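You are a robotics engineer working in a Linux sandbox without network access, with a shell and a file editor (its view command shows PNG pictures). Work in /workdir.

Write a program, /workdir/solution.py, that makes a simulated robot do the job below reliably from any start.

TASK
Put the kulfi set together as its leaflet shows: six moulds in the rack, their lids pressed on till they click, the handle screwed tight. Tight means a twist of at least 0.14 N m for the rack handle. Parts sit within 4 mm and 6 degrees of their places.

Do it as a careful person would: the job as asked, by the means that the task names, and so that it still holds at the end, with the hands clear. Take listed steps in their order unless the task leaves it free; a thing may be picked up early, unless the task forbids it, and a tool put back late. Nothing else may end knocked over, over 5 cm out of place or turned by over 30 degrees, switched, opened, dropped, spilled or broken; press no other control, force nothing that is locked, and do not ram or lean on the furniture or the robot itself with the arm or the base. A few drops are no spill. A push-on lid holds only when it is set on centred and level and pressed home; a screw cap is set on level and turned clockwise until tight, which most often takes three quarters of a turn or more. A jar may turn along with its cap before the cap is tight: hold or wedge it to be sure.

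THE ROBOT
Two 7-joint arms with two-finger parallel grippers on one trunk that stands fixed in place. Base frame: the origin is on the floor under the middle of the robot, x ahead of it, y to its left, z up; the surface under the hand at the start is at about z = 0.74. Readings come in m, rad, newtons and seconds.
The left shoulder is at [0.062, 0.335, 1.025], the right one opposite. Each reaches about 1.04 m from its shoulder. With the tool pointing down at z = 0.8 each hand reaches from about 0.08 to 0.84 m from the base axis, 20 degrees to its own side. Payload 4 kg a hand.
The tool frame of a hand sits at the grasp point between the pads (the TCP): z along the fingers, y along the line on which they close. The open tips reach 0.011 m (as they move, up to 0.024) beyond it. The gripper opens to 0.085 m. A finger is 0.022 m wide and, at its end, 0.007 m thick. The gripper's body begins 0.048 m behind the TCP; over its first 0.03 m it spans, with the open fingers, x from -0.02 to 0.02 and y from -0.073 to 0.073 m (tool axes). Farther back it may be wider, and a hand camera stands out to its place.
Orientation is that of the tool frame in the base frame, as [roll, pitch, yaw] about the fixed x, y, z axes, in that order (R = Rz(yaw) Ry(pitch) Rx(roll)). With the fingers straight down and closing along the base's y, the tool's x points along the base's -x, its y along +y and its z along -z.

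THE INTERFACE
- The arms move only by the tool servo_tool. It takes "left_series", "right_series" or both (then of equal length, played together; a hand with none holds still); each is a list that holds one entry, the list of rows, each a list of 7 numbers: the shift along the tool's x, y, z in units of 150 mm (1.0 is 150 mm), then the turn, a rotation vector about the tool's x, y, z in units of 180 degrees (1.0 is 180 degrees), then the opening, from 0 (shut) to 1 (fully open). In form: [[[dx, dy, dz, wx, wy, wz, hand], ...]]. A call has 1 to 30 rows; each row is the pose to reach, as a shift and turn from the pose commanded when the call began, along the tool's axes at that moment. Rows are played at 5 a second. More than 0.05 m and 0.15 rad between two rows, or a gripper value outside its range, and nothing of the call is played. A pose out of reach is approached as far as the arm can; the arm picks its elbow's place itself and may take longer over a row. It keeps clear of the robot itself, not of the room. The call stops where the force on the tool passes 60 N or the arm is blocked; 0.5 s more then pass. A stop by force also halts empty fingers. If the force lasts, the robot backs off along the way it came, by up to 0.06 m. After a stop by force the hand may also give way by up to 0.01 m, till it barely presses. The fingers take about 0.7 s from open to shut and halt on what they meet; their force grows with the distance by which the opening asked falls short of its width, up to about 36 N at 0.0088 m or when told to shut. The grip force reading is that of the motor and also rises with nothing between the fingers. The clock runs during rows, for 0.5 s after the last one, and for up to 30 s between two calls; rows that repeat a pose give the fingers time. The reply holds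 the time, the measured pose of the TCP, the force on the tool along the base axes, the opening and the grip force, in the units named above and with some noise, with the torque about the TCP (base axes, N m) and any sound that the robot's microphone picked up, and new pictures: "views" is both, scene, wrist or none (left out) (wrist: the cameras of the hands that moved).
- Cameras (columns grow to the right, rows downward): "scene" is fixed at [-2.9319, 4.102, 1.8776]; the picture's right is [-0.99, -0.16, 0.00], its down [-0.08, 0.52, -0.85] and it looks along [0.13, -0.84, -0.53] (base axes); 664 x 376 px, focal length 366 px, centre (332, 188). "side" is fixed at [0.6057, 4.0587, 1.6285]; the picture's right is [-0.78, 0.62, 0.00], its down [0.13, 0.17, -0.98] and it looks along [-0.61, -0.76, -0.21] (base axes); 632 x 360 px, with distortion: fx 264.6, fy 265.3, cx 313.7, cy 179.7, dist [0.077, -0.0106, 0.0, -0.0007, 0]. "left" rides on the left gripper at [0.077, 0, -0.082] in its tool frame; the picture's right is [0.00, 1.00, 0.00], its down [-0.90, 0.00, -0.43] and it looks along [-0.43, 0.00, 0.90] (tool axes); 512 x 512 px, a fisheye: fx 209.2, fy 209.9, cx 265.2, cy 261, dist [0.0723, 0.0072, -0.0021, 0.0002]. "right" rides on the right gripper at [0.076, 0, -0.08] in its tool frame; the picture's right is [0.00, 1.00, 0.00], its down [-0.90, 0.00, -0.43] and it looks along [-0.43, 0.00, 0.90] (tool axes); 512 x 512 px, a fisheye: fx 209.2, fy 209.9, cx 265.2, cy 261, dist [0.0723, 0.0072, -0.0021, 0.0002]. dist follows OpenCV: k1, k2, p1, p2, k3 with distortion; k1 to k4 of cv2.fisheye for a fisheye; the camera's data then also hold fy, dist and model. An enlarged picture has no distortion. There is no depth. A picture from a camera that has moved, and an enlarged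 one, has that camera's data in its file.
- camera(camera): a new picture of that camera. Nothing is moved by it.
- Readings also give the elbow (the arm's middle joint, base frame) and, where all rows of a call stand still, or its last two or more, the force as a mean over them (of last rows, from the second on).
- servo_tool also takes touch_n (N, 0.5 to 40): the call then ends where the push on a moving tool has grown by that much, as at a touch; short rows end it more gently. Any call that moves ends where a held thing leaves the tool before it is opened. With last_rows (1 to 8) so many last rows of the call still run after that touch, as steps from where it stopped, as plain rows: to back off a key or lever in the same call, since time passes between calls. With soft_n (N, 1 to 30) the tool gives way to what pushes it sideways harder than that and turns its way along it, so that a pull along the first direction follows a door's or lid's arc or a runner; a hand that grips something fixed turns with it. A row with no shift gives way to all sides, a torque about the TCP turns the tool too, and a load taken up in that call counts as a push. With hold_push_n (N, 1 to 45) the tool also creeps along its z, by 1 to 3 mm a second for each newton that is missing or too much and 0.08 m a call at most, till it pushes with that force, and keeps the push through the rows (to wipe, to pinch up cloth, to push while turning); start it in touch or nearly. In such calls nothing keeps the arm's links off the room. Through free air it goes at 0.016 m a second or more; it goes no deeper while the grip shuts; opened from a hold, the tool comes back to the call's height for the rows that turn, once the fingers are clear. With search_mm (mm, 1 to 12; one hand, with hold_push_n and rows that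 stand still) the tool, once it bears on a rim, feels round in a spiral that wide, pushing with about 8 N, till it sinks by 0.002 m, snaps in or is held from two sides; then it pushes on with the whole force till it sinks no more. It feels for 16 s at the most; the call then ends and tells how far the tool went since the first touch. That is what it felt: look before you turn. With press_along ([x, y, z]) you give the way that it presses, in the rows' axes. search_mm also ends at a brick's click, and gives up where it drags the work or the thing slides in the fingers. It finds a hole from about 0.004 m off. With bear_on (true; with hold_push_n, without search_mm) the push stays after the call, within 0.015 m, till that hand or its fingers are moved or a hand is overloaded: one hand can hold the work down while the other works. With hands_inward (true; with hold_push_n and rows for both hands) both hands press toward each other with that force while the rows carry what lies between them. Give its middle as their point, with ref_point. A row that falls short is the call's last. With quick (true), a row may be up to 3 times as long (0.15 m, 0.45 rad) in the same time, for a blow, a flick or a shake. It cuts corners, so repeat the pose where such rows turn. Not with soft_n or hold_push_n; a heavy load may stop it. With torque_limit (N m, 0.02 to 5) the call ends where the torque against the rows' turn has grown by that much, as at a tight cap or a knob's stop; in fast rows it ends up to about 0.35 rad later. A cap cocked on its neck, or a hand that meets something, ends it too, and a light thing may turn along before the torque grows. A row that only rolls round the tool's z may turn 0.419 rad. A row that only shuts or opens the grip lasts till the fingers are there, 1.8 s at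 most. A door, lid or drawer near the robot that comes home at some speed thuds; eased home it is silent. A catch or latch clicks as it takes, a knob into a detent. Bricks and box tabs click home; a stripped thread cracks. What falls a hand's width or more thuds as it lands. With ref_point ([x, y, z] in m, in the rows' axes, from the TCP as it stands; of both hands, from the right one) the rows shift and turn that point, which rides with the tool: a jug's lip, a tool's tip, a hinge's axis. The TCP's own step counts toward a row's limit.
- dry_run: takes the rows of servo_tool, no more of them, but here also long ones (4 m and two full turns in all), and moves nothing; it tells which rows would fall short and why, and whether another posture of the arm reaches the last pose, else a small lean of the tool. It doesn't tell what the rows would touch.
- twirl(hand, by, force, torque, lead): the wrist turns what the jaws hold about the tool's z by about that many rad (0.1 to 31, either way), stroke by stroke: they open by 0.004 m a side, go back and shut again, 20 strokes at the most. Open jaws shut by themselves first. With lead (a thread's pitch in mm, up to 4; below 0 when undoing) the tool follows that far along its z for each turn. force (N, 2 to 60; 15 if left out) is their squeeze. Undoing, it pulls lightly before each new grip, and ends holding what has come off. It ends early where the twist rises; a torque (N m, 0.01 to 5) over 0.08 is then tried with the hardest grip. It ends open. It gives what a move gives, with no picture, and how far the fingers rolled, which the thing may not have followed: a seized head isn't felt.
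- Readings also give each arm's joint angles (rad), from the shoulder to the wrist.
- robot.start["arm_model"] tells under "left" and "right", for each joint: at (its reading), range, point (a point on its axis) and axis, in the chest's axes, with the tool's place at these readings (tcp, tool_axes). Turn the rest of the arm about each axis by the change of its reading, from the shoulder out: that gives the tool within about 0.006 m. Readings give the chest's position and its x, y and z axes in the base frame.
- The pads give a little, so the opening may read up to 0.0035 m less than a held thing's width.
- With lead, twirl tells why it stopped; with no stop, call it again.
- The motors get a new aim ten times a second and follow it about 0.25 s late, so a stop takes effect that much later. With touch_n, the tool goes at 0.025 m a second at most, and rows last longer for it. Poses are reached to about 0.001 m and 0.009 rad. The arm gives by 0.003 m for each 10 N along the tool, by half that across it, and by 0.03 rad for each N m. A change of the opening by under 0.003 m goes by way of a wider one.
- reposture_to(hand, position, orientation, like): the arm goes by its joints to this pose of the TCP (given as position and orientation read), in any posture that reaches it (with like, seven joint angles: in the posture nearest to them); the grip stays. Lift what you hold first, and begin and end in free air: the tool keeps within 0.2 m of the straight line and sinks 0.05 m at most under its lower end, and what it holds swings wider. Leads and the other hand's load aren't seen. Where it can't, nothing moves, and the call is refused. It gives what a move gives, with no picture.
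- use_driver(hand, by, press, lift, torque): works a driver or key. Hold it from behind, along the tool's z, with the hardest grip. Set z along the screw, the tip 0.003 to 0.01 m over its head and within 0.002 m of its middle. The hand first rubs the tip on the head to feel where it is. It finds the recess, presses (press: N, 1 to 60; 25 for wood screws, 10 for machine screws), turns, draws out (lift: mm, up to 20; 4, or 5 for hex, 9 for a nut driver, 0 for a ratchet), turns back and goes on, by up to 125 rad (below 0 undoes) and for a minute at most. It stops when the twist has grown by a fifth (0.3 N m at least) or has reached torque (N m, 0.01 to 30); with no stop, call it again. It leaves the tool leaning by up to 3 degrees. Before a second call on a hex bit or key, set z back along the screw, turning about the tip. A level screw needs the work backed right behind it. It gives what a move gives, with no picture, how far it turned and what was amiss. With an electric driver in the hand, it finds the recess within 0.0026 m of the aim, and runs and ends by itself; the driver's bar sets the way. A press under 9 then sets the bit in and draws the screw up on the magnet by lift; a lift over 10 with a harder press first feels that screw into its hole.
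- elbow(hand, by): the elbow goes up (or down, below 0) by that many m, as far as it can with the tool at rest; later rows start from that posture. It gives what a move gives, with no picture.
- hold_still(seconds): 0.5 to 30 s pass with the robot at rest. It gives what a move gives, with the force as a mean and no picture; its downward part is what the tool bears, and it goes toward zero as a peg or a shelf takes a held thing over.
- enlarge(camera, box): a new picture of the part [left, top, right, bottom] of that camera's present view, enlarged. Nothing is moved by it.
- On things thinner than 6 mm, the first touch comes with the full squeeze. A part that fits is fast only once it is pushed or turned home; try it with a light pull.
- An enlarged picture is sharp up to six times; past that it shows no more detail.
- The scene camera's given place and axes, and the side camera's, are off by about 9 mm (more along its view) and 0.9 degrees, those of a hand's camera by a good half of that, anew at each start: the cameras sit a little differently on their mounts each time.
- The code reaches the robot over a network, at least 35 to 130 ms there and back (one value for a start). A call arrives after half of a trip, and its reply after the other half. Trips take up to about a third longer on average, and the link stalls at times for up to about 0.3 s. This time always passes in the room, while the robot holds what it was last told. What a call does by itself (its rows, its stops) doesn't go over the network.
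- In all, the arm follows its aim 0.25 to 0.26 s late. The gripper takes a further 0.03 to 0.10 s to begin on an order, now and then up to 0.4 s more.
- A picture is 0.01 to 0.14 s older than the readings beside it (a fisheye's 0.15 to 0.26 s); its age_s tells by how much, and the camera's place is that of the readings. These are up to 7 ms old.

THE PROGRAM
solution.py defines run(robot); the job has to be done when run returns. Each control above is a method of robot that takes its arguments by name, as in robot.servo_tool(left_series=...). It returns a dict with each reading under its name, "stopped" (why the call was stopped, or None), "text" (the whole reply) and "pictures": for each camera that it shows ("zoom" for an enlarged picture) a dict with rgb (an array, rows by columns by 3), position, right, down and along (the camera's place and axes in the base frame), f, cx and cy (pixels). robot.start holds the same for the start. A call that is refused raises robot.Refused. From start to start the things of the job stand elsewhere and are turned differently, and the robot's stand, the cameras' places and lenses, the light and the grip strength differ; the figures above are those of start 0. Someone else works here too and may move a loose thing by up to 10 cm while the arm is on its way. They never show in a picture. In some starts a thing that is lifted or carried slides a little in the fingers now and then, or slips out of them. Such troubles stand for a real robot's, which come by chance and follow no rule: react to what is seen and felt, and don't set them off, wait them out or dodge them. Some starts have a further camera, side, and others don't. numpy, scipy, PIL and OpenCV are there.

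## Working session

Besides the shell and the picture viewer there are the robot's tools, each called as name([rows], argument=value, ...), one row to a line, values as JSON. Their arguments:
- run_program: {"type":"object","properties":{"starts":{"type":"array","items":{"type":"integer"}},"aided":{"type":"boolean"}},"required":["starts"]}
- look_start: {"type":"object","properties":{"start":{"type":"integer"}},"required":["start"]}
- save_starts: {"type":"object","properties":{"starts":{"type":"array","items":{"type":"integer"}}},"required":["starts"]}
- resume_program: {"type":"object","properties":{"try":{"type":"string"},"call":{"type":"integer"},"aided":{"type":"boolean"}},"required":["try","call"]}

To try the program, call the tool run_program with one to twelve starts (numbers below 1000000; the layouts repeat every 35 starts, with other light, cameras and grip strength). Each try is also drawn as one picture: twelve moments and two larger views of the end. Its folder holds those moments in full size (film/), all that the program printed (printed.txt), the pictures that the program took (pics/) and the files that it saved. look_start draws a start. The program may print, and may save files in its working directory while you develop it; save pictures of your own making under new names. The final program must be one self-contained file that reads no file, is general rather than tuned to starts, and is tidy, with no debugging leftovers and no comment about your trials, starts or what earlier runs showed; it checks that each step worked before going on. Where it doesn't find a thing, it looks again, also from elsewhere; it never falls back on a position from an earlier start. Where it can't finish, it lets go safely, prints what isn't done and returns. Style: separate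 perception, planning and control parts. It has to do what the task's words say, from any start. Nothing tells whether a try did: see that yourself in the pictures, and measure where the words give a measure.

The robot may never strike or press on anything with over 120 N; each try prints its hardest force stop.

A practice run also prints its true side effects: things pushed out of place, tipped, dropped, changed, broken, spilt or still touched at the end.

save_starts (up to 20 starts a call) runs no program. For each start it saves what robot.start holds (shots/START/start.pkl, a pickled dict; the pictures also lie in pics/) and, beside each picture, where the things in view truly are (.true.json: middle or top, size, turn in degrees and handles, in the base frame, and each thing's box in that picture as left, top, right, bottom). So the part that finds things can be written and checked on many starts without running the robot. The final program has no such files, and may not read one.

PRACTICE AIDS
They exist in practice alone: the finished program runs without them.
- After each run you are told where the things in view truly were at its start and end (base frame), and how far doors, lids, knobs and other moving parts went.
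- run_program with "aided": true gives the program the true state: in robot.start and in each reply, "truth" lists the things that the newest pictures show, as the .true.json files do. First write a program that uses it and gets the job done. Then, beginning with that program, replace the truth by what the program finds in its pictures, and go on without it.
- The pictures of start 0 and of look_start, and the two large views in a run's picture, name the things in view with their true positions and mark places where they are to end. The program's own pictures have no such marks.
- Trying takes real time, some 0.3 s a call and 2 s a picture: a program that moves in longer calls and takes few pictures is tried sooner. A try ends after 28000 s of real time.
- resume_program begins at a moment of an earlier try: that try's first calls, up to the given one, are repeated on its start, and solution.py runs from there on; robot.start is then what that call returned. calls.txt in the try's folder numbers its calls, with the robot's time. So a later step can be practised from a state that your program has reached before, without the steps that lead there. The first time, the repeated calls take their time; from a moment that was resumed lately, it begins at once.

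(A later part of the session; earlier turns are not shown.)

run_program(starts=[34,32,8014,8012,8001,8003,8006,8020,8023,8026,8030,8033])

```text
start 34: the program ran to its end; ended at 972 s after 529 calls; force stops 0; side effects: none; picture: runs/036_start34/film.png
truly, at the start (base frame, m): kulfi rack middle [0.687, -0.119, 0.773], turned -99.0 degrees; kulfi mould middle [0.489, 0.033, 0.752], turned 141.0 degrees; kulfi mould middle [0.497, -0.255, 0.752], turned -26.0 degrees; kulfi mould middle [0.639, 0.05, 0.752], turned 153.0 degrees; kulfi mould middle [0.62, -0.302, 0.752], turned -20.0 degrees; kulfi mould middle [0.725, 0.074, 0.752], turned -180.0 degrees; kulfi mould middle [0.705, -0.285, 0.752], turned -12.0 degrees; green mould lid middle [0.518, 0.199, 0.747], turned 116.0 degrees; yellow mould lid middle [0.833, -0.442, 0.747], turned -127.0 degrees; pink mould lid middle [0.602, 0.144, 0.747], turned 65.0 degrees; green mould lid middle [0.462, -0.384, 0.747], turned -4.0 degrees; yellow mould lid middle [0.855, 0.178, 0.747], turned 34.0 degrees; pink mould lid middle [0.627, -0.405, 0.747], turned -52.0 degrees; rack handle middle [0.808, -0.364, 0.783], turned 147.0 degrees; pan support middle [0.645, 0.38, 0.766], turned -90.0 degrees
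truly, at the end (base frame, m): kulfi rack middle [0.687, -0.119, 0.773], turned -101.0 degrees; kulfi mould middle [0.742, -0.102, 0.787], turned -71.0 degrees; kulfi mould middle [0.699, -0.063, 0.787], turned -42.0 degrees; kulfi mould middle [0.634, -0.138, 0.787], turned 18.0 degrees; kulfi mould middle [0.644, -0.081, 0.787], turned -40.0 degrees; kulfi mould middle [0.678, -0.177, 0.787], turned 87.0 degrees; kulfi mould middle [0.732, -0.158, 0.787], turned 65.0 degrees; green mould lid middle [0.699, -0.063, 0.829], turned 136.0 degrees; yellow mould lid middle [0.644, -0.081, 0.829], turned -100.0 degrees; pink mould lid middle [0.742, -0.102, 0.829], turned 70.0 degrees; green mould lid middle [0.678, -0.177, 0.829], turned 16.0 degrees; yellow mould lid middle [0.732, -0.158, 0.829], turned 24.0 degrees; pink mould lid middle [0.634, -0.138, 0.829], turned -4.0 degrees; rack handle middle [0.687, -0.119, 0.837], turned 156.0 degrees
Done; the handle was tightened with 0.25 N m.

start 32: the program ran to its end; ended at 1034 s after 580 calls; force stops 0; side effects: none; picture: runs/036_start32/film.png
truly, at the start (base frame, m): kulfi rack middle [0.67, -0.113, 0.773], turned -95.0 degrees; kulfi mould middle [0.468, -0.016, 0.752], turned -160.0 degrees; kulfi mould middle [0.51, -0.246, 0.752], turned -56.0 degrees; kulfi mould middle [0.622, 0.083, 0.752], turned 177.0 degrees; kulfi mould middle [0.603, -0.281, 0.752], turned -13.0 degrees; kulfi mould middle [0.732, 0.052, 0.752], turned -179.0 degrees; kulfi mould middle [0.766, -0.343, 0.752], turned 13.0 degrees; green mould lid middle [0.505, -0.144, 0.747], turned -168.0 degrees; yellow mould lid middle [0.864, -0.433, 0.747], turned -154.0 degrees; pink mould lid middle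 [0.832, -0.107, 0.747], turned 27.0 degrees; green mould lid middle [0.604, -0.395, 0.747], turned -96.0 degrees; yellow mould lid middle [0.449, 0.131, 0.747], turned 36.0 degrees; pink mould lid middle [0.389, -0.247, 0.747], turned 35.0 degrees; rack handle middle [0.837, -0.238, 0.783], turned -128.0 degrees
truly, at the end (base frame, m): kulfi rack middle [0.67, -0.114, 0.773], turned -98.0 degrees; kulfi mould middle [0.625, -0.079, 0.787], turned -38.0 degrees; kulfi mould middle [0.678, -0.055, 0.787], turned -36.0 degrees; kulfi mould middle [0.715, -0.15, 0.787], turned 22.0 degrees; kulfi mould middle [0.723, -0.091, 0.787], turned -40.0 degrees; kulfi mould middle [0.662, -0.171, 0.787], turned 7.0 degrees; kulfi mould middle [0.618, -0.136, 0.787], turned 4.0 degrees; green mould lid middle [0.678, -0.055, 0.829], turned -131.0 degrees; yellow mould lid middle [0.625, -0.079, 0.829], turned -52.0 degrees; pink mould lid middle [0.618, -0.136, 0.829], turned -41.0 degrees; green mould lid middle [0.662, -0.171, 0.829], turned -88.0 degrees; yellow mould lid middle [0.715, -0.15, 0.829], turned -14.0 degrees; pink mould lid middle [0.723, -0.091, 0.829], turned 43.0 degrees; rack handle middle [0.67, -0.114, 0.837], turned -131.0 degrees
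Done; the handle was tightened with 0.23 N m.

start 8014: the program ran to its end; ended at 1026 s after 563 calls; force stops 0; side effects: none; picture: runs/036_start8014/film.png
truly, at the start (base frame, m): kulfi rack middle [0.687, -0.119, 0.773], turned -99.0 degrees; kulfi mould middle [0.489, 0.033, 0.752], turned 141.0 degrees; kulfi mould middle [0.497, -0.255, 0.752], turned -26.0 degrees; kulfi mould middle [0.639, 0.05, 0.752], turned 153.0 degrees; kulfi mould middle [0.62, -0.302, 0.752], turned -20.0 degrees; kulfi mould middle [0.725, 0.074, 0.752], turned -180.0 degrees; kulfi mould middle [0.705, -0.285, 0.752], turned -12.0 degrees; green mould lid middle [0.518, 0.199, 0.747], turned 116.0 degrees; yellow mould lid middle [0.833, -0.442, 0.747], turned -127.0 degrees; pink mould lid middle [0.602, 0.144, 0.747], turned 65.0 degrees; green mould lid middle [0.462, -0.384, 0.747], turned -4.0 degrees; yellow mould lid middle [0.855, 0.178, 0.747], turned 34.0 degrees; pink mould lid middle [0.627, -0.405, 0.747], turned -52.0 degrees; rack handle middle [0.808, -0.364, 0.783], turned 147.0 degrees; crown cover middle [0.765, 0.255, 0.747], turned -90.0 degrees; pan support middle [0.645, 0.38, 0.766], turned -90.0 degrees
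truly, at the end (base frame, m): kulfi rack middle [0.688, -0.12, 0.773], turned -102.0 degrees; kulfi mould middle [0.744, -0.102, 0.787], turned 108.0 degrees; kulfi mould middle [0.699, -0.064, 0.787], turned -44.0 degrees; kulfi mould middle [0.676, -0.177, 0.787], turned 17.0 degrees; kulfi mould middle [0.644, -0.08, 0.787], turned -42.0 degrees; kulfi mould middle [0.634, -0.138, 0.787], turned 18.0 degrees; kulfi mould middle [0.73, -0.158, 0.787], turned 65.0 degrees; green mould lid middle [0.676, -0.177, 0.829], turned 75.0 degrees; yellow mould lid middle [0.644, -0.08, 0.829], turned -106.0 degrees; pink mould lid middle [0.744, -0.102, 0.829], turned 50.0 degrees; green mould lid middle [0.699, -0.064, 0.829], turned 14.0 degrees; yellow mould lid middle [0.73, -0.158, 0.829], turned 24.0 degrees; pink mould lid middle [0.634, -0.138, 0.829], turned -5.0 degrees; rack handle middle [0.688, -0.12, 0.837], turned 151.0 degrees
Done; the handle was tightened with 0.41 N m.

start 8012: the program ran to its end; ended at 993 s after 565 calls; force stops 0; side effects: none; picture: runs/036_start8012/film.png
truly, at the start (base frame, m): kulfi rack middle [0.67, -0.113, 0.773], turned -95.0 degrees; kulfi mould middle [0.468, -0.016, 0.752], turned -160.0 degrees; kulfi mould middle [0.51, -0.246, 0.752], turned -56.0 degrees; kulfi mould middle [0.622, 0.083, 0.752], turned 177.0 degrees; kulfi mould middle [0.603, -0.281, 0.752], turned -13.0 degrees; kulfi mould middle [0.732, 0.052, 0.752], turned -179.0 degrees; kulfi mould middle [0.766, -0.343, 0.752], turned 13.0 degrees; green mould lid middle [0.505, -0.144, 0.747], turned -168.0 degrees; yellow mould lid middle [0.864, -0.433, 0.747], turned -154.0 degrees; green mould lid middle [0.604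, -0.395, 0.747], turned -96.0 degrees; yellow mould lid middle [0.449, 0.131, 0.747], turned 36.0 degrees; pink mould lid middle [0.389, -0.247, 0.747], turned 35.0 degrees; rack handle middle [0.837, -0.238, 0.783], turned -128.0 degrees
truly, at the end (base frame, m): kulfi rack middle [0.669, -0.113, 0.773], turned -98.0 degrees; kulfi mould middle [0.623, -0.076, 0.787], turned -39.0 degrees; kulfi mould middle [0.678, -0.054, 0.787], turned -40.0 degrees; kulfi mould middle [0.715, -0.148, 0.787], turned 20.0 degrees; kulfi mould middle [0.724, -0.092, 0.787], turned -37.0 degrees; kulfi mould middle [0.662, -0.17, 0.787], turned 6.0 degrees; kulfi mould middle [0.616, -0.136, 0.787], turned 7.0 degrees; green mould lid middle [0.678, -0.054, 0.829], turned -131.0 degrees; yellow mould lid middle [0.623, -0.076, 0.829], turned -87.0 degrees; pink mould lid middle [0.616, -0.136, 0.829], turned -55.0 degrees; green mould lid middle [0.662, -0.17, 0.829], turned -89.0 degrees; yellow mould lid middle [0.715, -0.148, 0.829], turned -17.0 degrees; pink mould lid middle [0.724, -0.092, 0.829], turned 44.0 degrees; rack handle middle [0.669, -0.113, 0.837], turned -136.0 degrees
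Done; the handle was tightened with 0.39 N m.

start 8001: the program ran to its end; ended at 1062 s after 578 calls; force stops 0; side effects: none; picture: runs/036_start8001/film.png
truly, at the start (base frame, m): kulfi rack middle [0.577, -0.134, 0.773], turned -92.0 degrees; kulfi mould middle [0.515, 0.042, 0.752], turned 165.0 degrees; kulfi mould middle [0.533, -0.306, 0.752], turned -3.0 degrees; kulfi mould middle [0.619, 0.04, 0.752], turned 146.0 degrees; kulfi mould middle [0.617, -0.326, 0.752], turned -10.0 degrees; kulfi mould middle [0.762, -0.087, 0.752], turned 128.0 degrees; kulfi mould middle [0.707, -0.291, 0.752], turned -44.0 degrees; green mould lid middle [0.436, 0.009, 0.747], turned -117.0 degrees; yellow mould lid middle [0.746, -0.433, 0.747], turned -84.0 degrees; pink mould lid middle [0.77, 0.152, 0.747], turned 9.0 degrees; green mould lid middle [0.793, -0.193, 0.747], turned -159.0 degrees; yellow mould lid middle [0.506, 0.217, 0.747], turned -62.0 degrees; pink mould lid middle [0.422, -0.388, 0.747], turned 113.0 degrees; rack handle middle [0.446, -0.281, 0.783], turned 34.0 degrees; crown cover middle [0.715, 0.255, 0.747], turned -90.0 degrees; pan support middle [0.595, 0.38, 0.766], turned -90.0 degrees
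truly, at the end (base frame, m): kulfi rack middle [0.58, -0.132, 0.773], turned -93.0 degrees; kulfi mould middle [0.584, -0.073, 0.787], turned -80.0 degrees; kulfi mould middle [0.629, -0.165, 0.787], turned 70.0 degrees; kulfi mould middle [0.633, -0.105, 0.787], turned -80.0 degrees; kulfi mould middle [0.532, -0.099, 0.787], turned -33.0 degrees; kulfi mould middle [0.529, -0.159, 0.787], turned 27.0 degrees; kulfi mould middle [0.577, -0.189, 0.787], turned -1.0 degrees; green mould lid middle [0.584, -0.073, 0.829], turned -151.0 degrees; yellow mould lid middle [0.532, -0.099, 0.829], turned -117.0 degrees; pink mould lid middle [0.529, -0.159, 0.829], turned -39.0 degrees; green mould lid middle [0.577, -0.189, 0.829], turned -161.0 degrees; yellow mould lid middle [0.629, -0.165, 0.829], turned -96.0 degrees; pink mould lid middle [0.633, -0.105, 0.829], turned 80.0 degrees; rack handle middle [0.58, -0.132, 0.837], turned 33.0 degrees; pan support middle [0.595, 0.38, 0.766], turned -90.0 degrees
The yellow lid didn't go into its place.
Done; the handle was tightened with 0.25 N m.

start 8003: the program ran to its end; ended at 1227 s after 663 calls; force stops 0; side effects: none; picture: runs/036_start8003/film.png
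truly, at the start (base frame, m): kulfi rack middle [0.595, -0.15, 0.773], turned -92.0 degrees; kulfi mould middle [0.461, -0.064, 0.752], turned 167.0 degrees; kulfi mould middle [0.405, -0.197, 0.752], turned -56.0 degrees; kulfi mould middle [0.558, 0.07, 0.752], turned 139.0 degrees; kulfi mould middle [0.595, -0.35, 0.752], turned -33.0 degrees; kulfi mould middle [0.679, 0.032, 0.752], turned 173.0 degrees; kulfi mould middle [0.674, -0.341, 0.752], turned -26.0 degrees; yellow mould lid middle [0.742, -0.412, 0.747], turned 6.0 degrees; pink mould lid middle [0.545, 0.171, 0.747], turned -101.0 degrees; green mould lid middle [0.489, -0.388, 0.747], turned 94.0 degrees; yellow mould lid middle [0.674, 0.132, 0.747], turned -50.0 degrees; pink mould lid middle [0.753, -0.275, 0.747], turned -118.0 degrees; rack handle middle [0.719, -0.183, 0.783], turned -9.0 degrees; crown cover middle [0.715, 0.255, 0.747], turned -90.0 degrees; pan support middle [0.595, 0.38, 0.766], turned -90.0 degrees; brass crown middle [0.755, 0.325, 0.757], turned -90.0 degrees
truly, at the end (base frame, m): kulfi rack middle [0.596, -0.146, 0.773], turned -95.0 degrees; kulfi mould middle [0.643, -0.179, 0.787], turned 54.0 degrees; kulfi mould middle [0.549, -0.112, 0.787], turned -49.0 degrees; kulfi mould middle [0.649, -0.122, 0.787], turned -79.0 degrees; kulfi mould middle [0.544, -0.169, 0.787], turned 10.0 degrees; kulfi mould middle [0.602, -0.088, 0.787], turned -81.0 degrees; kulfi mould middle [0.59, -0.204, 0.787], turned 55.0 degrees; green mould lid middle [0.59, -0.204, 0.829], turned 16.0 degrees; yellow mould lid middle [0.643, -0.179, 0.829], turned 53.0 degrees; pink mould lid middle [0.649, -0.122, 0.829], turned -75.0 degrees; green mould lid middle [0.602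, -0.088, 0.829], turned 153.0 degrees; yellow mould lid middle [0.549, -0.112, 0.829], turned -85.0 degrees; pink mould lid middle [0.544, -0.169, 0.829], turned -68.0 degrees; rack handle middle [0.596, -0.146, 0.837], turned 1.0 degrees; pan support middle [0.595, 0.38, 0.766], turned -90.0 degrees
Looking again, since the right fingers shut to 0.000 m, which doesn't fit the green lid.
Looking again, since the green lid slipped out of the right hand.
Done; the handle was tightened with 0.28 N m.

start 8006: the program ran to its end; ended at 1025 s after 544 calls; force stops 0; side effects: none; picture: runs/036_start8006/film.png
truly, at the start (base frame, m): kulfi rack middle [0.57, -0.177, 0.773], turned -78.0 degrees; kulfi mould middle [0.505, 0.018, 0.752], turned 176.0 degrees; kulfi mould middle [0.529, -0.382, 0.752], turned -45.0 degrees; kulfi mould middle [0.602, 0.003, 0.752], turned 149.0 degrees; kulfi mould middle [0.621, -0.373, 0.752], turned -18.0 degrees; kulfi mould middle [0.734, 0.022, 0.752], turned 150.0 degrees; kulfi mould middle [0.749, -0.248, 0.752], turned -46.0 degrees; green mould lid middle [0.831, -0.02, 0.747], turned 10.0 degrees; yellow mould lid middle [0.419, -0.233, 0.747], turned 176.0 degrees; pink mould lid middle [0.684, 0.127, 0.747], turned -11.0 degrees; green mould lid middle [0.363, -0.392, 0.747], turned -57.0 degrees; yellow mould lid middle [0.54, 0.135, 0.747], turned 124.0 degrees; pink mould lid middle [0.748, -0.355, 0.747], turned -96.0 degrees; rack handle middle [0.711, -0.128, 0.783], turned 28.0 degrees; pan support middle [0.595, 0.33, 0.766], turned -90.0 degrees; crown cover middle [0.715, 0.205, 0.747], turned -90.0 degrees
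truly, at the end (base frame, m): kulfi rack middle [0.57, -0.176, 0.773], turned -79.0 degrees; kulfi mould middle [0.559, -0.118, 0.787], turned -78.0 degrees; kulfi mould middle [0.527, -0.214, 0.787], turned 54.0 degrees; kulfi mould middle [0.616, -0.138, 0.787], turned -79.0 degrees; kulfi mould middle [0.516, -0.156, 0.787], turned -33.0 degrees; kulfi mould middle [0.583, -0.233, 0.787], turned -5.0 degrees; kulfi mould middle [0.626, -0.194, 0.787], turned 131.0 degrees; green mould lid middle [0.559, -0.118, 0.829], turned -9.0 degrees; yellow mould lid middle [0.516, -0.156, 0.829], turned -173.0 degrees; pink mould lid middle [0.527, -0.214, 0.829], turned -89.0 degrees; green mould lid middle [0.583, -0.233, 0.829], turned -1.0 degrees; yellow mould lid middle [0.626, -0.194, 0.829], turned 121.0 degrees; pink mould lid middle [0.616, -0.138, 0.829], turned -144.0 degrees; rack handle middle [0.57, -0.176, 0.837], turned 40.0 degrees; pan support middle [0.595, 0.33, 0.766], turned -90.0 degrees
Done; the handle was tightened with 0.38 N m.

start 8020: the program ran to its end; ended at 987 s after 560 calls; force stops 0; side effects: none; picture: runs/036_start8020/film.png
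truly, at the start (base frame, m): kulfi rack middle [0.62, -0.173, 0.773], turned -88.0 degrees; kulfi mould middle [0.449, -0.014, 0.752], turned 175.0 degrees; kulfi mould middle [0.486, -0.38, 0.752], turned -32.0 degrees; kulfi mould middle [0.575, 0.018, 0.752], turned 153.0 degrees; kulfi mould middle [0.601, -0.361, 0.752], turned 7.0 degrees; kulfi mould middle [0.66, -0.009, 0.752], turned 169.0 degrees; kulfi mould middle [0.692, -0.399, 0.752], turned -10.0 degrees; green mould lid middle [0.67, 0.087, 0.747], turned 169.0 degrees; yellow mould lid middle [0.763, -0.319, 0.747], turned -6.0 degrees; pink mould lid middle [0.773, -0.118, 0.747], turned 76.0 degrees; green mould lid middle [0.423, -0.18, 0.747], turned 34.0 degrees; yellow mould lid middle [0.487, 0.076, 0.747], turned -5.0 degrees; pink mould lid middle [0.618, -0.485, 0.747], turned 92.0 degrees; rack handle middle [0.399, -0.383, 0.783], turned 46.0 degrees; pan support middle [0.595, 0.33, 0.766], turned -90.0 degrees; crown cover middle [0.715, 0.205, 0.747], turned -90.0 degrees
truly, at the end (base frame, m): kulfi rack middle [0.62, -0.174, 0.773], turned -88.0 degrees; kulfi mould middle [0.672, -0.201, 0.787], turned 79.0 degrees; kulfi mould middle [0.57, -0.146, 0.787], turned -42.0 degrees; kulfi mould middle [0.668, -0.143, 0.787], turned -74.0 degrees; kulfi mould middle [0.622, -0.232, 0.787], turned 4.0 degrees; kulfi mould middle [0.619, -0.115, 0.787], turned -88.0 degrees; kulfi mould middle [0.571, -0.204, 0.787], turned 62.0 degrees; green mould lid middle [0.619, -0.115, 0.829], turned 157.0 degrees; yellow mould lid middle [0.57, -0.146, 0.829], turned -3.0 degrees; pink mould lid middle [0.668, -0.143, 0.829], turned -11.0 degrees; green mould lid middle [0.622, -0.232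, 0.829], turned -8.0 degrees; yellow mould lid middle [0.672, -0.201, 0.829], turned 28.0 degrees; pink mould lid middle [0.571, -0.204, 0.829], turned 125.0 degrees; rack handle middle [0.62, -0.174, 0.837], turned 125.0 degrees; pan support middle [0.595, 0.33, 0.766], turned -90.0 degrees
Done; the handle was tightened with 0.35 N m.

start 8023: the program ran to its end; ended at 1004 s after 570 calls; force stops 0; side effects: none; picture: runs/036_start8023/film.png
truly, at the start (base frame, m): kulfi rack middle [0.43, -0.163, 0.773], turned -1.0 degrees; kulfi mould middle [0.501, -0.007, 0.752], turned 168.0 degrees; kulfi mould middle [0.521, -0.357, 0.752], turned -47.0 degrees; kulfi mould middle [0.602, 0.028, 0.752], turned 145.0 degrees; kulfi mould middle [0.744, -0.232, 0.752], turned -39.0 degrees; kulfi mould middle [0.645, -0.088, 0.752], turned 153.0 degrees; kulfi mould middle [0.639, -0.287, 0.752], turned -33.0 degrees; green mould lid middle [0.362, 0.068, 0.747], turned 2.0 degrees; yellow mould lid middle [0.674, -0.454, 0.747], turned -175.0 degrees; pink mould lid middle [0.82, -0.091, 0.747], turned -112.0 degrees; green mould lid middle [0.564, -0.163, 0.747], turned -175.0 degrees; yellow mould lid middle [0.777, 0.115, 0.747], turned 175.0 degrees; pink mould lid middle [0.639, -0.382, 0.747], turned -142.0 degrees; rack handle middle [0.751, -0.128, 0.783], turned 157.0 degrees
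truly, at the end (base frame, m): kulfi rack middle [0.43, -0.164, 0.773], turned -1.0 degrees; kulfi mould middle [0.459, -0.214, 0.787], turned 146.0 degrees; kulfi mould middle [0.373, -0.163, 0.787], turned 14.0 degrees; kulfi mould middle [0.489, -0.165, 0.787], turned -90.0 degrees; kulfi mould middle [0.401, -0.215, 0.787], turned -63.0 degrees; kulfi mould middle [0.461, -0.115, 0.787], turned -89.0 degrees; kulfi mould middle [0.403, -0.114, 0.787], turned -30.0 degrees; green mould lid middle [0.461, -0.115, 0.829], turned -14.0 degrees; yellow mould lid middle [0.459, -0.214, 0.829], turned -146.0 degrees; pink mould lid middle [0.373, -0.163, 0.829], turned -23.0 degrees; green mould lid middle [0.401, -0.215, 0.829], turned 154.0 degrees; yellow mould lid middle [0.403, -0.114, 0.829], turned 69.0 degrees; pink mould lid middle [0.489, -0.165, 0.829], turned -68.0 degrees; rack handle middle [0.43, -0.164, 0.837], turned 156.0 degrees; pan support middle [0.595, 0.33, 0.766], turned -90.0 degrees
Done; the handle was tightened with 0.48 N m.

start 8026: the program ran to its end; ended at 1052 s after 580 calls; force stops 0; side effects: none; picture: runs/036_start8026/film.png
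truly, at the start (base frame, m): kulfi rack middle [0.577, -0.138, 0.773], turned -92.0 degrees; kulfi mould middle [0.52, 0.058, 0.752], turned 169.0 degrees; kulfi mould middle [0.432, -0.203, 0.752], turned -19.0 degrees; kulfi mould middle [0.607, 0.021, 0.752], turned 143.0 degrees; kulfi mould middle [0.585, -0.317, 0.752], turned -41.0 degrees; kulfi mould middle [0.721, -0.048, 0.752], turned 153.0 degrees; kulfi mould middle [0.725, -0.3, 0.752], turned -52.0 degrees; green mould lid middle [0.798, 0.117, 0.747], turned 102.0 degrees; yellow mould lid middle [0.804, -0.432, 0.747], turned -24.0 degrees; pink mould lid middle [0.805, 0.001, 0.747], turned -6.0 degrees; green mould lid middle [0.434, -0.413, 0.747], turned 38.0 degrees; yellow mould lid middle [0.426, 0.125, 0.747], turned -152.0 degrees; pink mould lid middle [0.716, -0.404, 0.747], turned 46.0 degrees; rack handle middle [0.404, -0.082, 0.783], turned -81.0 degrees
truly, at the end (base frame, m): kulfi rack middle [0.578, -0.138, 0.773], turned -94.0 degrees; kulfi mould middle [0.583, -0.079, 0.787], turned -93.0 degrees; kulfi mould middle [0.626, -0.171, 0.787], turned 130.0 degrees; kulfi mould middle [0.63, -0.112, 0.787], turned -79.0 degrees; kulfi mould middle [0.526, -0.162, 0.787], turned -49.0 degrees; kulfi mould middle [0.575, -0.196, 0.787], turned -4.0 degrees; kulfi mould middle [0.53, -0.106, 0.787], turned -50.0 degrees; green mould lid middle [0.575, -0.196, 0.829], turned 58.0 degrees; yellow mould lid middle [0.53, -0.106, 0.829], turned 63.0 degrees; pink mould lid middle [0.526, -0.162, 0.829], turned -70.0 degrees; green mould lid middle [0.583, -0.079, 0.829], turned 49.0 degrees; yellow mould lid middle [0.626, -0.171, 0.829], turned 160.0 degrees; pink mould lid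 middle [0.63, -0.112, 0.829], turned -1.0 degrees; rack handle middle [0.578, -0.138, 0.837], turned -67.0 degrees; pan support middle [0.595, 0.38, 0.766], turned -90.0 degrees
Looking again, since the green lid slipped out of the left hand.
Done; the handle was tightened with 0.33 N m.

start 8030: the program ran to its end; ended at 1320 s after 616 calls; force stops 0; side effects: none; picture: runs/036_start8030/film.png
truly, at the start (base frame, m): kulfi rack middle [0.578, -0.147, 0.773], turned -90.0 degrees; kulfi mould middle [0.515, 0.091, 0.752], turned 178.0 degrees; kulfi mould middle [0.447, -0.274, 0.752], turned -34.0 degrees; kulfi mould middle [0.615, 0.069, 0.752], turned 161.0 degrees; kulfi mould middle [0.588, -0.298, 0.752], turned -18.0 degrees; kulfi mould middle [0.721, -0.051, 0.752], turned 140.0 degrees; kulfi mould middle [0.685, -0.345, 0.752], turned -6.0 degrees; green mould lid middle [0.792, 0.101, 0.747], turned 72.0 degrees; yellow mould lid middle [0.784, -0.266, 0.747], turned 54.0 degrees; pink mould lid middle [0.528, -0.013, 0.747], turned 48.0 degrees; green mould lid middle [0.498, -0.438, 0.747], turned 107.0 degrees; yellow mould lid middle [0.311, 0.022, 0.747], turned 134.0 degrees; pink mould lid middle [0.417, -0.15, 0.747], turned 73.0 degrees; rack handle middle [0.717, -0.196, 0.783], turned -108.0 degrees
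truly, at the end (base frame, m): kulfi rack middle [0.578, -0.147, 0.773], turned -90.0 degrees; kulfi mould middle [0.579, -0.089, 0.787], turned -90.0 degrees; kulfi mould middle [0.628, -0.176, 0.787], turned 60.0 degrees; kulfi mould middle [0.628, -0.119, 0.787], turned -75.0 degrees; kulfi mould middle [0.528, -0.117, 0.787], turned -28.0 degrees; kulfi mould middle [0.578, -0.206, 0.787], turned 14.0 degrees; kulfi mould middle [0.527, -0.176, 0.787], turned 15.0 degrees; green mould lid middle [0.579, -0.089, 0.829], turned 58.0 degrees; yellow mould lid middle [0.784, -0.266, 0.747], turned 54.0 degrees; pink mould lid middle [0.528, -0.013, 0.747], turned 48.0 degrees; green mould lid middle [0.451, -0.428, 0.762], turned 76.0 degrees; yellow mould lid middle [0.311, 0.022, 0.747], turned 134.0 degrees; pink mould lid middle [0.417, -0.15, 0.747], turned 73.0 degrees; rack handle middle [0.717, -0.196, 0.783], turned -108.0 degrees; pan support middle [0.595, 0.38, 0.766], turned -90.0 degrees
Looking again, since the right fingers shut to 0.000 m, which doesn't fit the green lid.
Looking again, since no green lid is within reach.
Looking again, since no green lid is within reach.
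Looking again, since no green lid is within reach.
Looking again, since no green lid is within reach.
Looking again, since no green lid is within reach.
Looking again, since no green lid is within reach.
Looking again, since no green lid is within reach.
Not done: put a green lid on; put a yellow lid on; put a yellow lid on; put a pink lid on; put a pink lid on; put the handle on; screw the handle tight; look the set over.

start 8033: the program ran to its end; ended at 1053 s after 571 calls; force stops 0; side effects: none; picture: runs/036_start8033/film.png
truly, at the start (base frame, m): kulfi rack middle [0.494, -0.125, 0.773], turned 165.0 degrees; kulfi mould middle [0.527, 0.08, 0.752], turned 173.0 degrees; kulfi mould middle [0.527, -0.293, 0.752], turned -28.0 degrees; kulfi mould middle [0.617, 0.079, 0.752], turned 158.0 degrees; kulfi mould middle [0.601, -0.341, 0.752], turned -19.0 degrees; kulfi mould middle [0.701, -0.047, 0.752], turned 125.0 degrees; kulfi mould middle [0.789, -0.212, 0.752], turned -12.0 degrees; green mould lid middle [0.387, 0.035, 0.747], turned 85.0 degrees; yellow mould lid middle [0.663, -0.195, 0.747], turned 144.0 degrees; pink mould lid middle [0.734, 0.143, 0.747], turned 41.0 degrees; green mould lid middle [0.405, -0.326, 0.747], turned 164.0 degrees; yellow mould lid middle [0.787, 0.015, 0.747], turned -168.0 degrees; pink mould lid middle [0.72, -0.353, 0.747], turned -102.0 degrees; rack handle middle [0.782, -0.085, 0.783], turned -165.0 degrees; crown cover middle [0.715, 0.255, 0.747], turned -90.0 degrees; pan support middle [0.595, 0.38, 0.766], turned -90.0 degrees
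truly, at the end (base frame, m): kulfi rack middle [0.493, -0.126, 0.773], turned 164.0 degrees; kulfi mould middle [0.534, -0.084, 0.787], turned -90.0 degrees; kulfi mould middle [0.452, -0.166, 0.787], turned 149.0 degrees; kulfi mould middle [0.55, -0.143, 0.787], turned -91.0 degrees; kulfi mould middle [0.439, -0.111, 0.787], turned 14.0 degrees; kulfi mould middle [0.48, -0.07, 0.787], turned -74.0 degrees; kulfi mould middle [0.507, -0.182, 0.787], turned 135.0 degrees; green mould lid middle [0.507, -0.182, 0.829], turned 24.0 degrees; yellow mould lid middle [0.55, -0.143, 0.829], turned 174.0 degrees; pink mould lid middle [0.534, -0.084, 0.829], turned 41.0 degrees; green mould lid middle [0.48, -0.07, 0.829], turned -137.0 degrees; yellow mould lid middle [0.439, -0.111, 0.829], turned 117.0 degrees; pink mould lid middle [0.452, -0.166, 0.829], turned -118.0 degrees; rack handle middle [0.493, -0.126, 0.837], turned -150.0 degrees; pan support middle [0.595, 0.38, 0.766], turned -90.0 degrees
Done; the handle was tightened with 0.39 N m.
```

```bash
cd /workdir && cat runs/036_start8030/printed.txt; ls runs/036_start8030 | head; ls runs/036_start8030/pics | wc -l; grep -n "" runs/036_start8030/calls.txt | sed -n 225,300p | cut -c1-220
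```

```text
Looking again, since the right fingers shut to 0.000 m, which doesn't fit the green lid.
Looking again, since no green lid is within reach.
Looking again, since no green lid is within reach.
Looking again, since no green lid is within reach.
Looking again, since no green lid is within reach.
Looking again, since no green lid is within reach.
Looking again, since no green lid is within reach.
Looking again, since no green lid is within reach.
Not done: put a green lid on; put a yellow lid on; put a yellow lid on; put a pink lid on; put a pink lid on; put the handle on; screw the handle tight; look the set over.
calls.txt
film
film.png
pics
printed.txt
solution.py
352
225:225 462.8 s servo_tool
226:226 464.2 s servo_tool
227:227 464.4 s enlarge
228:228 467.1 s servo_tool
229:229 470.1 s reposture_to
230:230 473.3 s reposture_to
231:231 474.4 s hold_still
232:232 474.6 s camera
233:233 474.8 s enlarge
234:234 479.0 s servo_tool
235:235 481.2 s servo_tool
236:236 482.6 s servo_tool
237:237 483.9 s servo_tool
238:238 485.5 s servo_tool
239:239 485.6 s enlarge
240:240 488.2 s reposture_to
241:241 489.3 s hold_still
242:242 489.4 s enlarge
243:243 489.8 s enlarge
244:244 489.9 s enlarge
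245:245 493.4 s servo_tool
246:246 494.5 s servo_tool
247:247 497.2 s servo_tool
248:248 499.0 s servo_tool
249:249 500.2 s servo_tool
250:250 501.7 s servo_tool
251:251 501.8 s enlarge
252:252 504.0 s servo_tool
253:253 507.3 s reposture_to
254:254 511.2 s reposture_to
255:255 512.4 s hold_still
256:256 512.5 s camera
257:257 512.7 s enlarge
258:258 517.0 s servo_tool
259:259 519.2 s servo_tool
260:260 520.9 s servo_tool
261:261 522.5 s servo_tool
262:262 524.3 s servo_tool
263:263 526.8 s reposture_to
264:264 528.0 s hold_still
265:265 528.1 s camera
266:266 531.3 s reposture_to
267:267 532.5 s hold_still
268:268 532.6 s camera
269:269 535.0 s reposture_to
270:270 536.2 s hold_still
271:271 536.3 s camera
272:272 540.6 s reposture_to
273:273 543.1 s reposture_to
274:274 544.2 s hold_still
275:275 544.4 s camera
276:276 547.8 s reposture_to
277:277 548.9 s hold_still
278:278 549.0 s camera
279:279 552.3 s reposture_to
280:280 553.5 s hold_still
281:281 553.6 s camera
282:282 558.3 s servo_tool
283:283 560.1 s reposture_to
284:284 561.3 s hold_still
285:285 561.4 s enlarge
286:286 575.8 s reposture_to
287:287 576.9 s hold_still
288:288 577.1 s camera
289:289 579.4 s reposture_to
290:290 580.5 s hold_still
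291:291 580.6 s camera
292:292 586.2 s reposture_to
293:293 587.3 s hold_still
294:294 587.5 s camera
295:295 591.2 s reposture_to
296:296 593.9 s reposture_to
297:297 595.0 s hold_still
298:298 595.1 s camera
299:299 598.6 s reposture_to
300:300 599.8 s hold_still
```

View /workdir/runs/036_start8030/film.png

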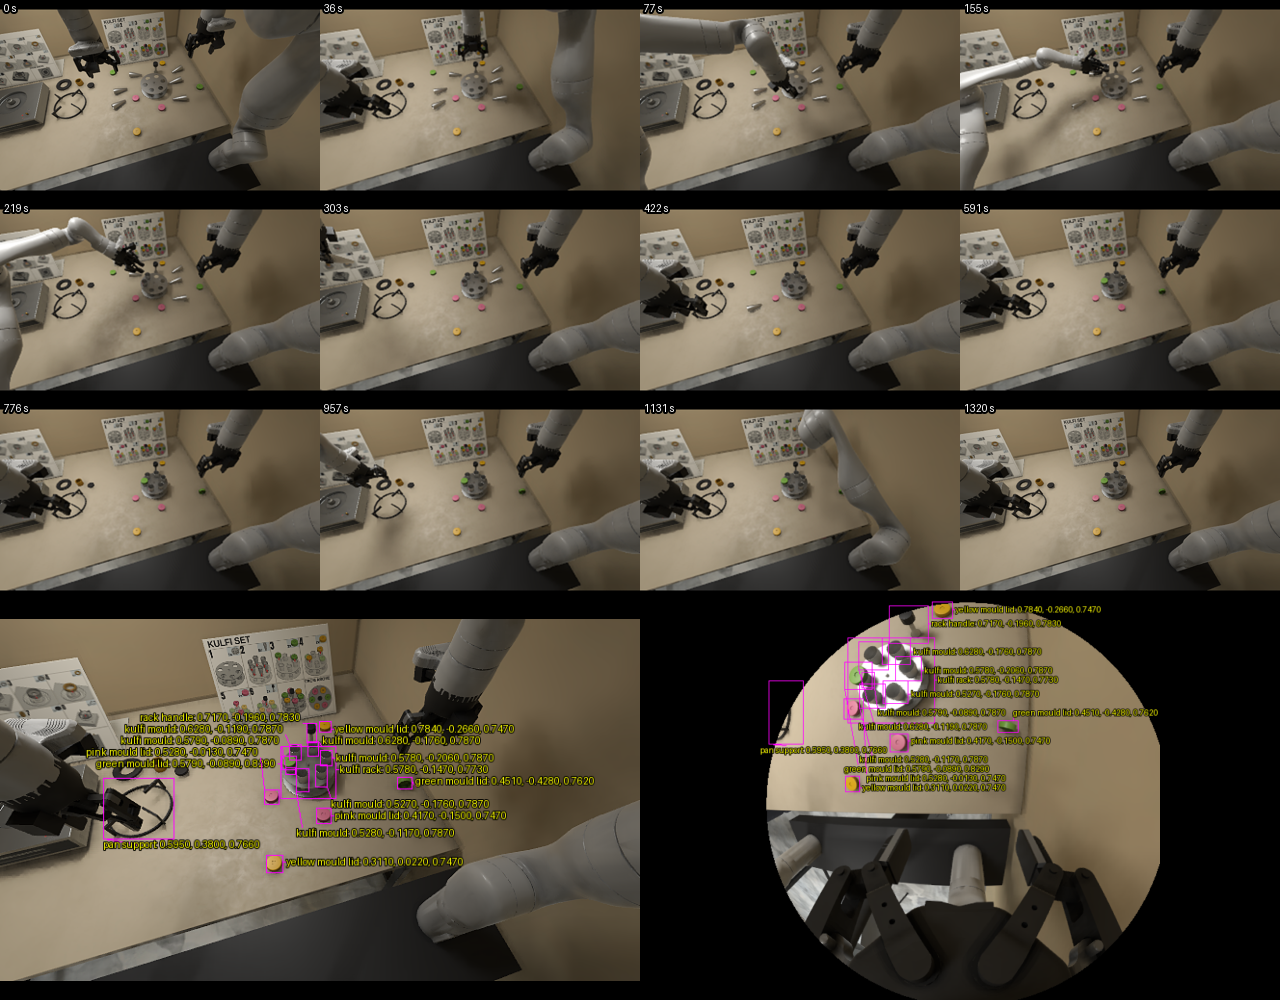

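```bash
cd /workdir && wc -l src/*.py && cat src/00_head.py src/10_shapes.py
```

```text
    17 src/00_head.py
   261 src/10_shapes.py
   222 src/20_view.py
   503 src/25_find.py
   508 src/30_plan.py
   126 src/40_arm.py
   558 src/50_job.py
  2195 total
"""Puts the kulfi set together: six moulds into the rack, their lids on, the handle screwed tight.

The file has four parts: the shapes of the things, perception, planning and control.
Lengths are in m, angles in rad and forces in N, in the base frame unless said otherwise.
"""
from contextlib import suppress
from dataclasses import dataclass, field, replace
from functools import cached_property, lru_cache, partial
from itertools import product

import cv2
import numpy as np
from scipy import ndimage
from scipy.optimize import least_squares
from scipy.spatial.distance import cdist
from scipy.spatial.transform import Rotation

# ======================================================================================
# Geometry and the shapes of the things
# ======================================================================================

EAST, NORTH, UP = np.eye(3)
TABLE = 0.74
SURELY_TABLE = 0.32    # nearer to the robot than this, the table may end
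HANDS = ("right", "left")
SPINS = np.radians(np.arange(0, 360, 15))

# The leaflet's steps 3 to 5; seen from above the colours also follow anticlockwise in this order.
COLOURS = ("green", "yellow", "pink")

PLATE_RADIUS, PLATE_HEIGHT, PLATE_THICKNESS = 0.086, 0.054, 0.002
RING_RADIUS, HOLE_RADIUS = 0.058, 0.0152
MOULD_SEAT, LID_SEAT = 0.004, 0.0815
STUD_RADIUS, STUD_HEIGHT, THREAD_LENGTH, THREAD_ANGLE = 0.004, 0.012, 0.008, 6.4 * 2 * np.pi
MOULD_LENGTH, MOULD_RADIUS = 0.086, 0.0175
LID_HEIGHT, LID_RADIUS = 0.015, 0.0215
HANDLE_LENGTH, KNOB_RADIUS = 0.086, 0.016
LEAFLET_WIDTH, LEAFLET_HEIGHT, LEAFLET_LEAN = 0.42, 0.265, 0.47

# Every part is turned about its z. It is a list of convex pieces, each a list of (height, radius).
SHAPES = {
    "mould": [[(0.0, 0.0053), (0.0018, 0.007), (0.073, MOULD_RADIUS), (MOULD_LENGTH, MOULD_RADIUS)]],
    "lid": [[(0.0, LID_RADIUS), (0.0135, LID_RADIUS), (LID_HEIGHT, 0.020)]],
    "handle": [[(0.062, KNOB_RADIUS), (0.084, KNOB_RADIUS), (HANDLE_LENGTH, 0.0145)],
               [(0.015, 0.006), (0.062, 0.006)],
               [(0.0, 0.014), (0.002, 0.014), (0.015, 0.006)]],
    "rack": [[(PLATE_HEIGHT - PLATE_THICKNESS, PLATE_RADIUS), (PLATE_HEIGHT, PLATE_RADIUS)],
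             [(PLATE_HEIGHT, STUD_RADIUS), (PLATE_HEIGHT + STUD_HEIGHT, STUD_RADIUS)]],
}
# On its side: the slope of a part's axis and the height of its middle.
LYING = {"mould": (0.118, 0.0122), "lid": (0.0, LID_RADIUS), "handle": (0.03, 0.0153)}


def unit(v):
    v = np.asarray(v, float)
    return v / np.maximum(np.linalg.norm(v, axis=-1, keepdims=True), 1e-12)


def level(heading):
    """The horizontal direction(s) of that heading."""
    heading = np.asarray(heading, float)
    return np.stack([np.cos(heading), np.sin(heading), np.zeros_like(heading)], -1)


def heading_of(v):
    return np.arctan2(v[1], v[0])


def turn(vector):
    return Rotation.from_rotvec(vector).as_matrix()


def axes_from(z, x):
    """Axes whose z is the given one and whose x is as near as can be to the given one."""
    z = unit(z)
    x = unit(x - z * (x @ z))
    return np.stack([x, np.cross(z, x), z], 1)


@dataclass(frozen=True, eq=False)
class Pose:
    p: np.ndarray
    R: np.ndarray = field(default_factory=lambda: np.eye(3))

    def __matmul__(self, other):
        return Pose(self.p + self.R @ other.p, self.R @ other.R)

    def inverse(self):
        return Pose(-self.R.T @ self.p, self.R.T)

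    def place(self, points):
        return self.p + np.asarray(points) @ self.R.T

    def shifted(self, by):
        return Pose(self.p + by, self.R)

    def turned(self, vector, about):
        spin = turn(vector)
        return Pose(about + spin @ (self.p - about), spin @ self.R)

    def toward(self, other, share):
        spin = Rotation.from_matrix(other.R @ self.R.T).as_rotvec()
        return Pose(self.p + share * (other.p - self.p), turn(share * spin) @ self.R)

    def angle_to(self, other):
        return Rotation.from_matrix(other.R @ self.R.T).magnitude()

    @property
    def axis(self):
        return self.R[:, 2]


@dataclass(eq=False)
class Part:
    """A thing of the set. Its pose sits at the mould's tip, the lid's rim or the handle's or rack's foot."""
    kind: str
    pose: Pose
    colour: str = ""

    @property
    def name(self):
        return f"{self.colour} {self.kind}".strip()

    @property
    def middle(self):
        return self.along(max(h for piece in SHAPES[self.kind] for h, _ in piece) / 2)

    def moved(self, by):
        """The part carried along by a pose."""
        return replace(self, pose=by @ self.pose)

    def along(self, height):
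        return self.pose.p + height * self.pose.axis

    def pieces(self, count):
        """For each convex piece, points on its circles."""
        ring = level(np.arange(count) * 2 * np.pi / count)
        return [self.pose.place(np.vstack([r * ring + h * UP for h, r in piece])) for piece in SHAPES[self.kind]]


def sloping(kind, middle, heading, slope, colour=""):
    """A part with its middle at that point and its top toward that heading, raised by the slope."""
    part = Part(kind, Pose(np.zeros(3), turn(heading * UP) @ turn((np.pi / 2 - slope) * NORTH)), colour)
    return part.moved(Pose(middle - part.middle))


def lying(kind, x, y, heading, colour=""):
    slope, height = LYING[kind]
    return sloping(kind, [x, y, TABLE + height], heading, slope, colour)


def standing(kind, x, y, heading=0.0, colour=""):
    return Part(kind, Pose(np.array([x, y, TABLE]), turn(heading * UP)), colour)


def upturned(part):
    return replace(part, pose=part.pose.turned(np.pi * part.pose.R[:, 0], part.middle))


def posts_of(part):
    """Upright posts (x, y, radius, top) that cover a part."""
    posts = []
    for piece in SHAPES[part.kind]:
        heights, radii = np.transpose(piece)
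        lean = np.linalg.norm(part.pose.axis[:2])
        count = 2 + int(max(lean, -part.pose.axis[2]) * np.ptp(heights) / 0.008)
        for height in np.linspace(heights[0], heights[-1], count):
            middle, radius = part.along(height), np.interp(height, heights, radii)
            posts.append([*middle[:2], radius, middle[2] + lean * radius])
    return posts


def overlap(part, other):
    """Whether two parts overlap as seen from above."""
    a, b = np.array(posts_of(part)), np.array(posts_of(other))
    return (cdist(a[:, :2], b[:, :2]) < a[:, None, 2] + b[:, 2] - 0.006).any()


def past_posts(eye, points, posts):
    """Which points can be seen from the eye, with a margin, past those of the posts that stand well above them."""
    posts = posts[posts[:, 3] > points[:, 2].max() + 0.02]
    rays = (points + np.linspace(0.05, 0.8, 16)[:, None, None] * (eye - points)).reshape(-1, 3)
    inside = (cdist(rays[:, :2], posts[:, :2]) < posts[:, 2] + 0.005) & (rays[:, 2:] < posts[:, 3] + 0.005)
    return ~inside.any(1).reshape(-1, len(points)).any(0)


def coincide(part, other):
    return part.kind == other.kind and np.linalg.norm(part.middle - other.middle) < 0.008


def hole_offset(hole):
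    return RING_RADIUS * level(hole * np.pi / 3)


@dataclass(eq=False)
class Rack:
    """The rack and what its holes hold: nothing, an open "mould" or one with its "lid". Hole 0 is for green."""
    plate: Part
    holes: tuple = ("",) * 6
    turned: float = None    # the angle by which the handle has been screwed in, once it is on the stud

    def seat(self, kind, hole=None):
        """That part in its place on the rack; the handle as it stands on the stud before it is turned."""
        height = {"mould": MOULD_SEAT, "lid": LID_SEAT, "handle": PLATE_HEIGHT + THREAD_LENGTH}[kind]
        offset = height * UP + (0 if hole is None else hole_offset(hole))
        return Part(kind, self.plate.pose @ Pose(offset), COLOURS[hole % 3] if kind == "lid" else "")

    def bears(self, part):
        """Whether a loose part is on the rack, in one of its holes or leaning on it."""
        return part.middle[2] > TABLE + 0.03 and overlap(part, self.plate)

    def filled(self, hole, content):
        return replace(self, holes=(*self.holes[:hole], content, *self.holes[hole + 1:]))

    @cached_property
    def handle(self):
        if self.turned is None:
            return None
        return self.seat("handle").moved(Pose(-UP * THREAD_LENGTH * min(1, self.turned / THREAD_ANGLE)))

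    def parts(self):
        moulds = [self.seat("mould", hole) for hole, content in enumerate(self.holes) if content]
        lids = [self.seat("lid", hole) for hole, content in enumerate(self.holes) if content == "lid"]
        return [self.plate, *moulds, *lids] + [self.handle] * (self.handle is not None)


@dataclass(eq=False)
class Scene:
    """What is known of the table. The leaflet's pose sits in the middle of its foot, with x away from the robot.

    The doubted parts are those that a survey found, and that a closer look or a grip didn't bear out.
    """
    wall: float = None
    leaflet: Pose = None
    rack: Rack = None
    loose: list = field(default_factory=list)
    doubted: list = field(default_factory=list)
    clutter: np.ndarray = field(default_factory=lambda: np.zeros((0, 3)))

    def parts(self):
        return (self.rack.parts() if self.rack else []) + self.loose


def fingertip(width):
    """How far the fingertips reach beyond the TCP; the fingers swing forward as they shut."""
    return np.sqrt(0.0572 ** 2 - (width / 2 - 0.0049) ** 2) - 0.0322


def finger_boxes(width):
    """The gripper as boxes [x0, x1, y0, y1, z0, z1] in the tool frame."""
    tip, half = fingertip(width), width / 2
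    side = np.array([[-0.011, 0.011, half, half + 0.008, tip - 0.02, tip],
                     [-0.011, 0.011, half, half + 0.0135, tip - 0.0375, tip - 0.02],
                     [-0.0195, 0.0195, half, half + 0.031, tip - 0.056, tip - 0.036],
                     [-0.0195, 0.0195, 0.7 * half, max(half + 0.033, 0.056), -0.047, tip - 0.055]])
    other_side = side[:, [0, 1, 3, 2, 4, 5]] * [1, 1, -1, -1, 1, 1]
    palm = max(half + 0.033, 0.066)
    return np.vstack([side, other_side, [-0.0195, 0.0195, -palm, palm, -0.10, -0.046]])


def past_fingers(eye, points, width, margin):
    """Which points can be seen from the eye past the gripper, with a margin; all in the tool frame."""
    rays = points - eye
    rays = np.where(np.abs(rays) < 1e-9, 1e-9, rays)
    seen = np.ones(rays.shape[:-1], bool)
    for box in finger_boxes(width):
        a, b = (box[0::2] - margin - eye) / rays, (box[1::2] + margin - eye) / rays
        enter, leave = np.minimum(a, b).max(-1), np.maximum(a, b).min(-1)
        seen &= (enter > np.minimum(leave, 1)) | (leave < 0)
    return seen


WRIST_BOXES = np.array([[-0.038, 0.038, -0.034, 0.034, -0.19, -0.098],    # the gripper's base
                        [-0.053, -0.03, -0.017, 0.017, -0.116, -0.08],    # the box on its back
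                        [0.06, 0.10, -0.016, 0.016, -0.12, -0.083],       # the camera
                        [0.04, 0.077, -0.046, 0.046, -0.168, -0.143]])    # the ledge behind the camera
```

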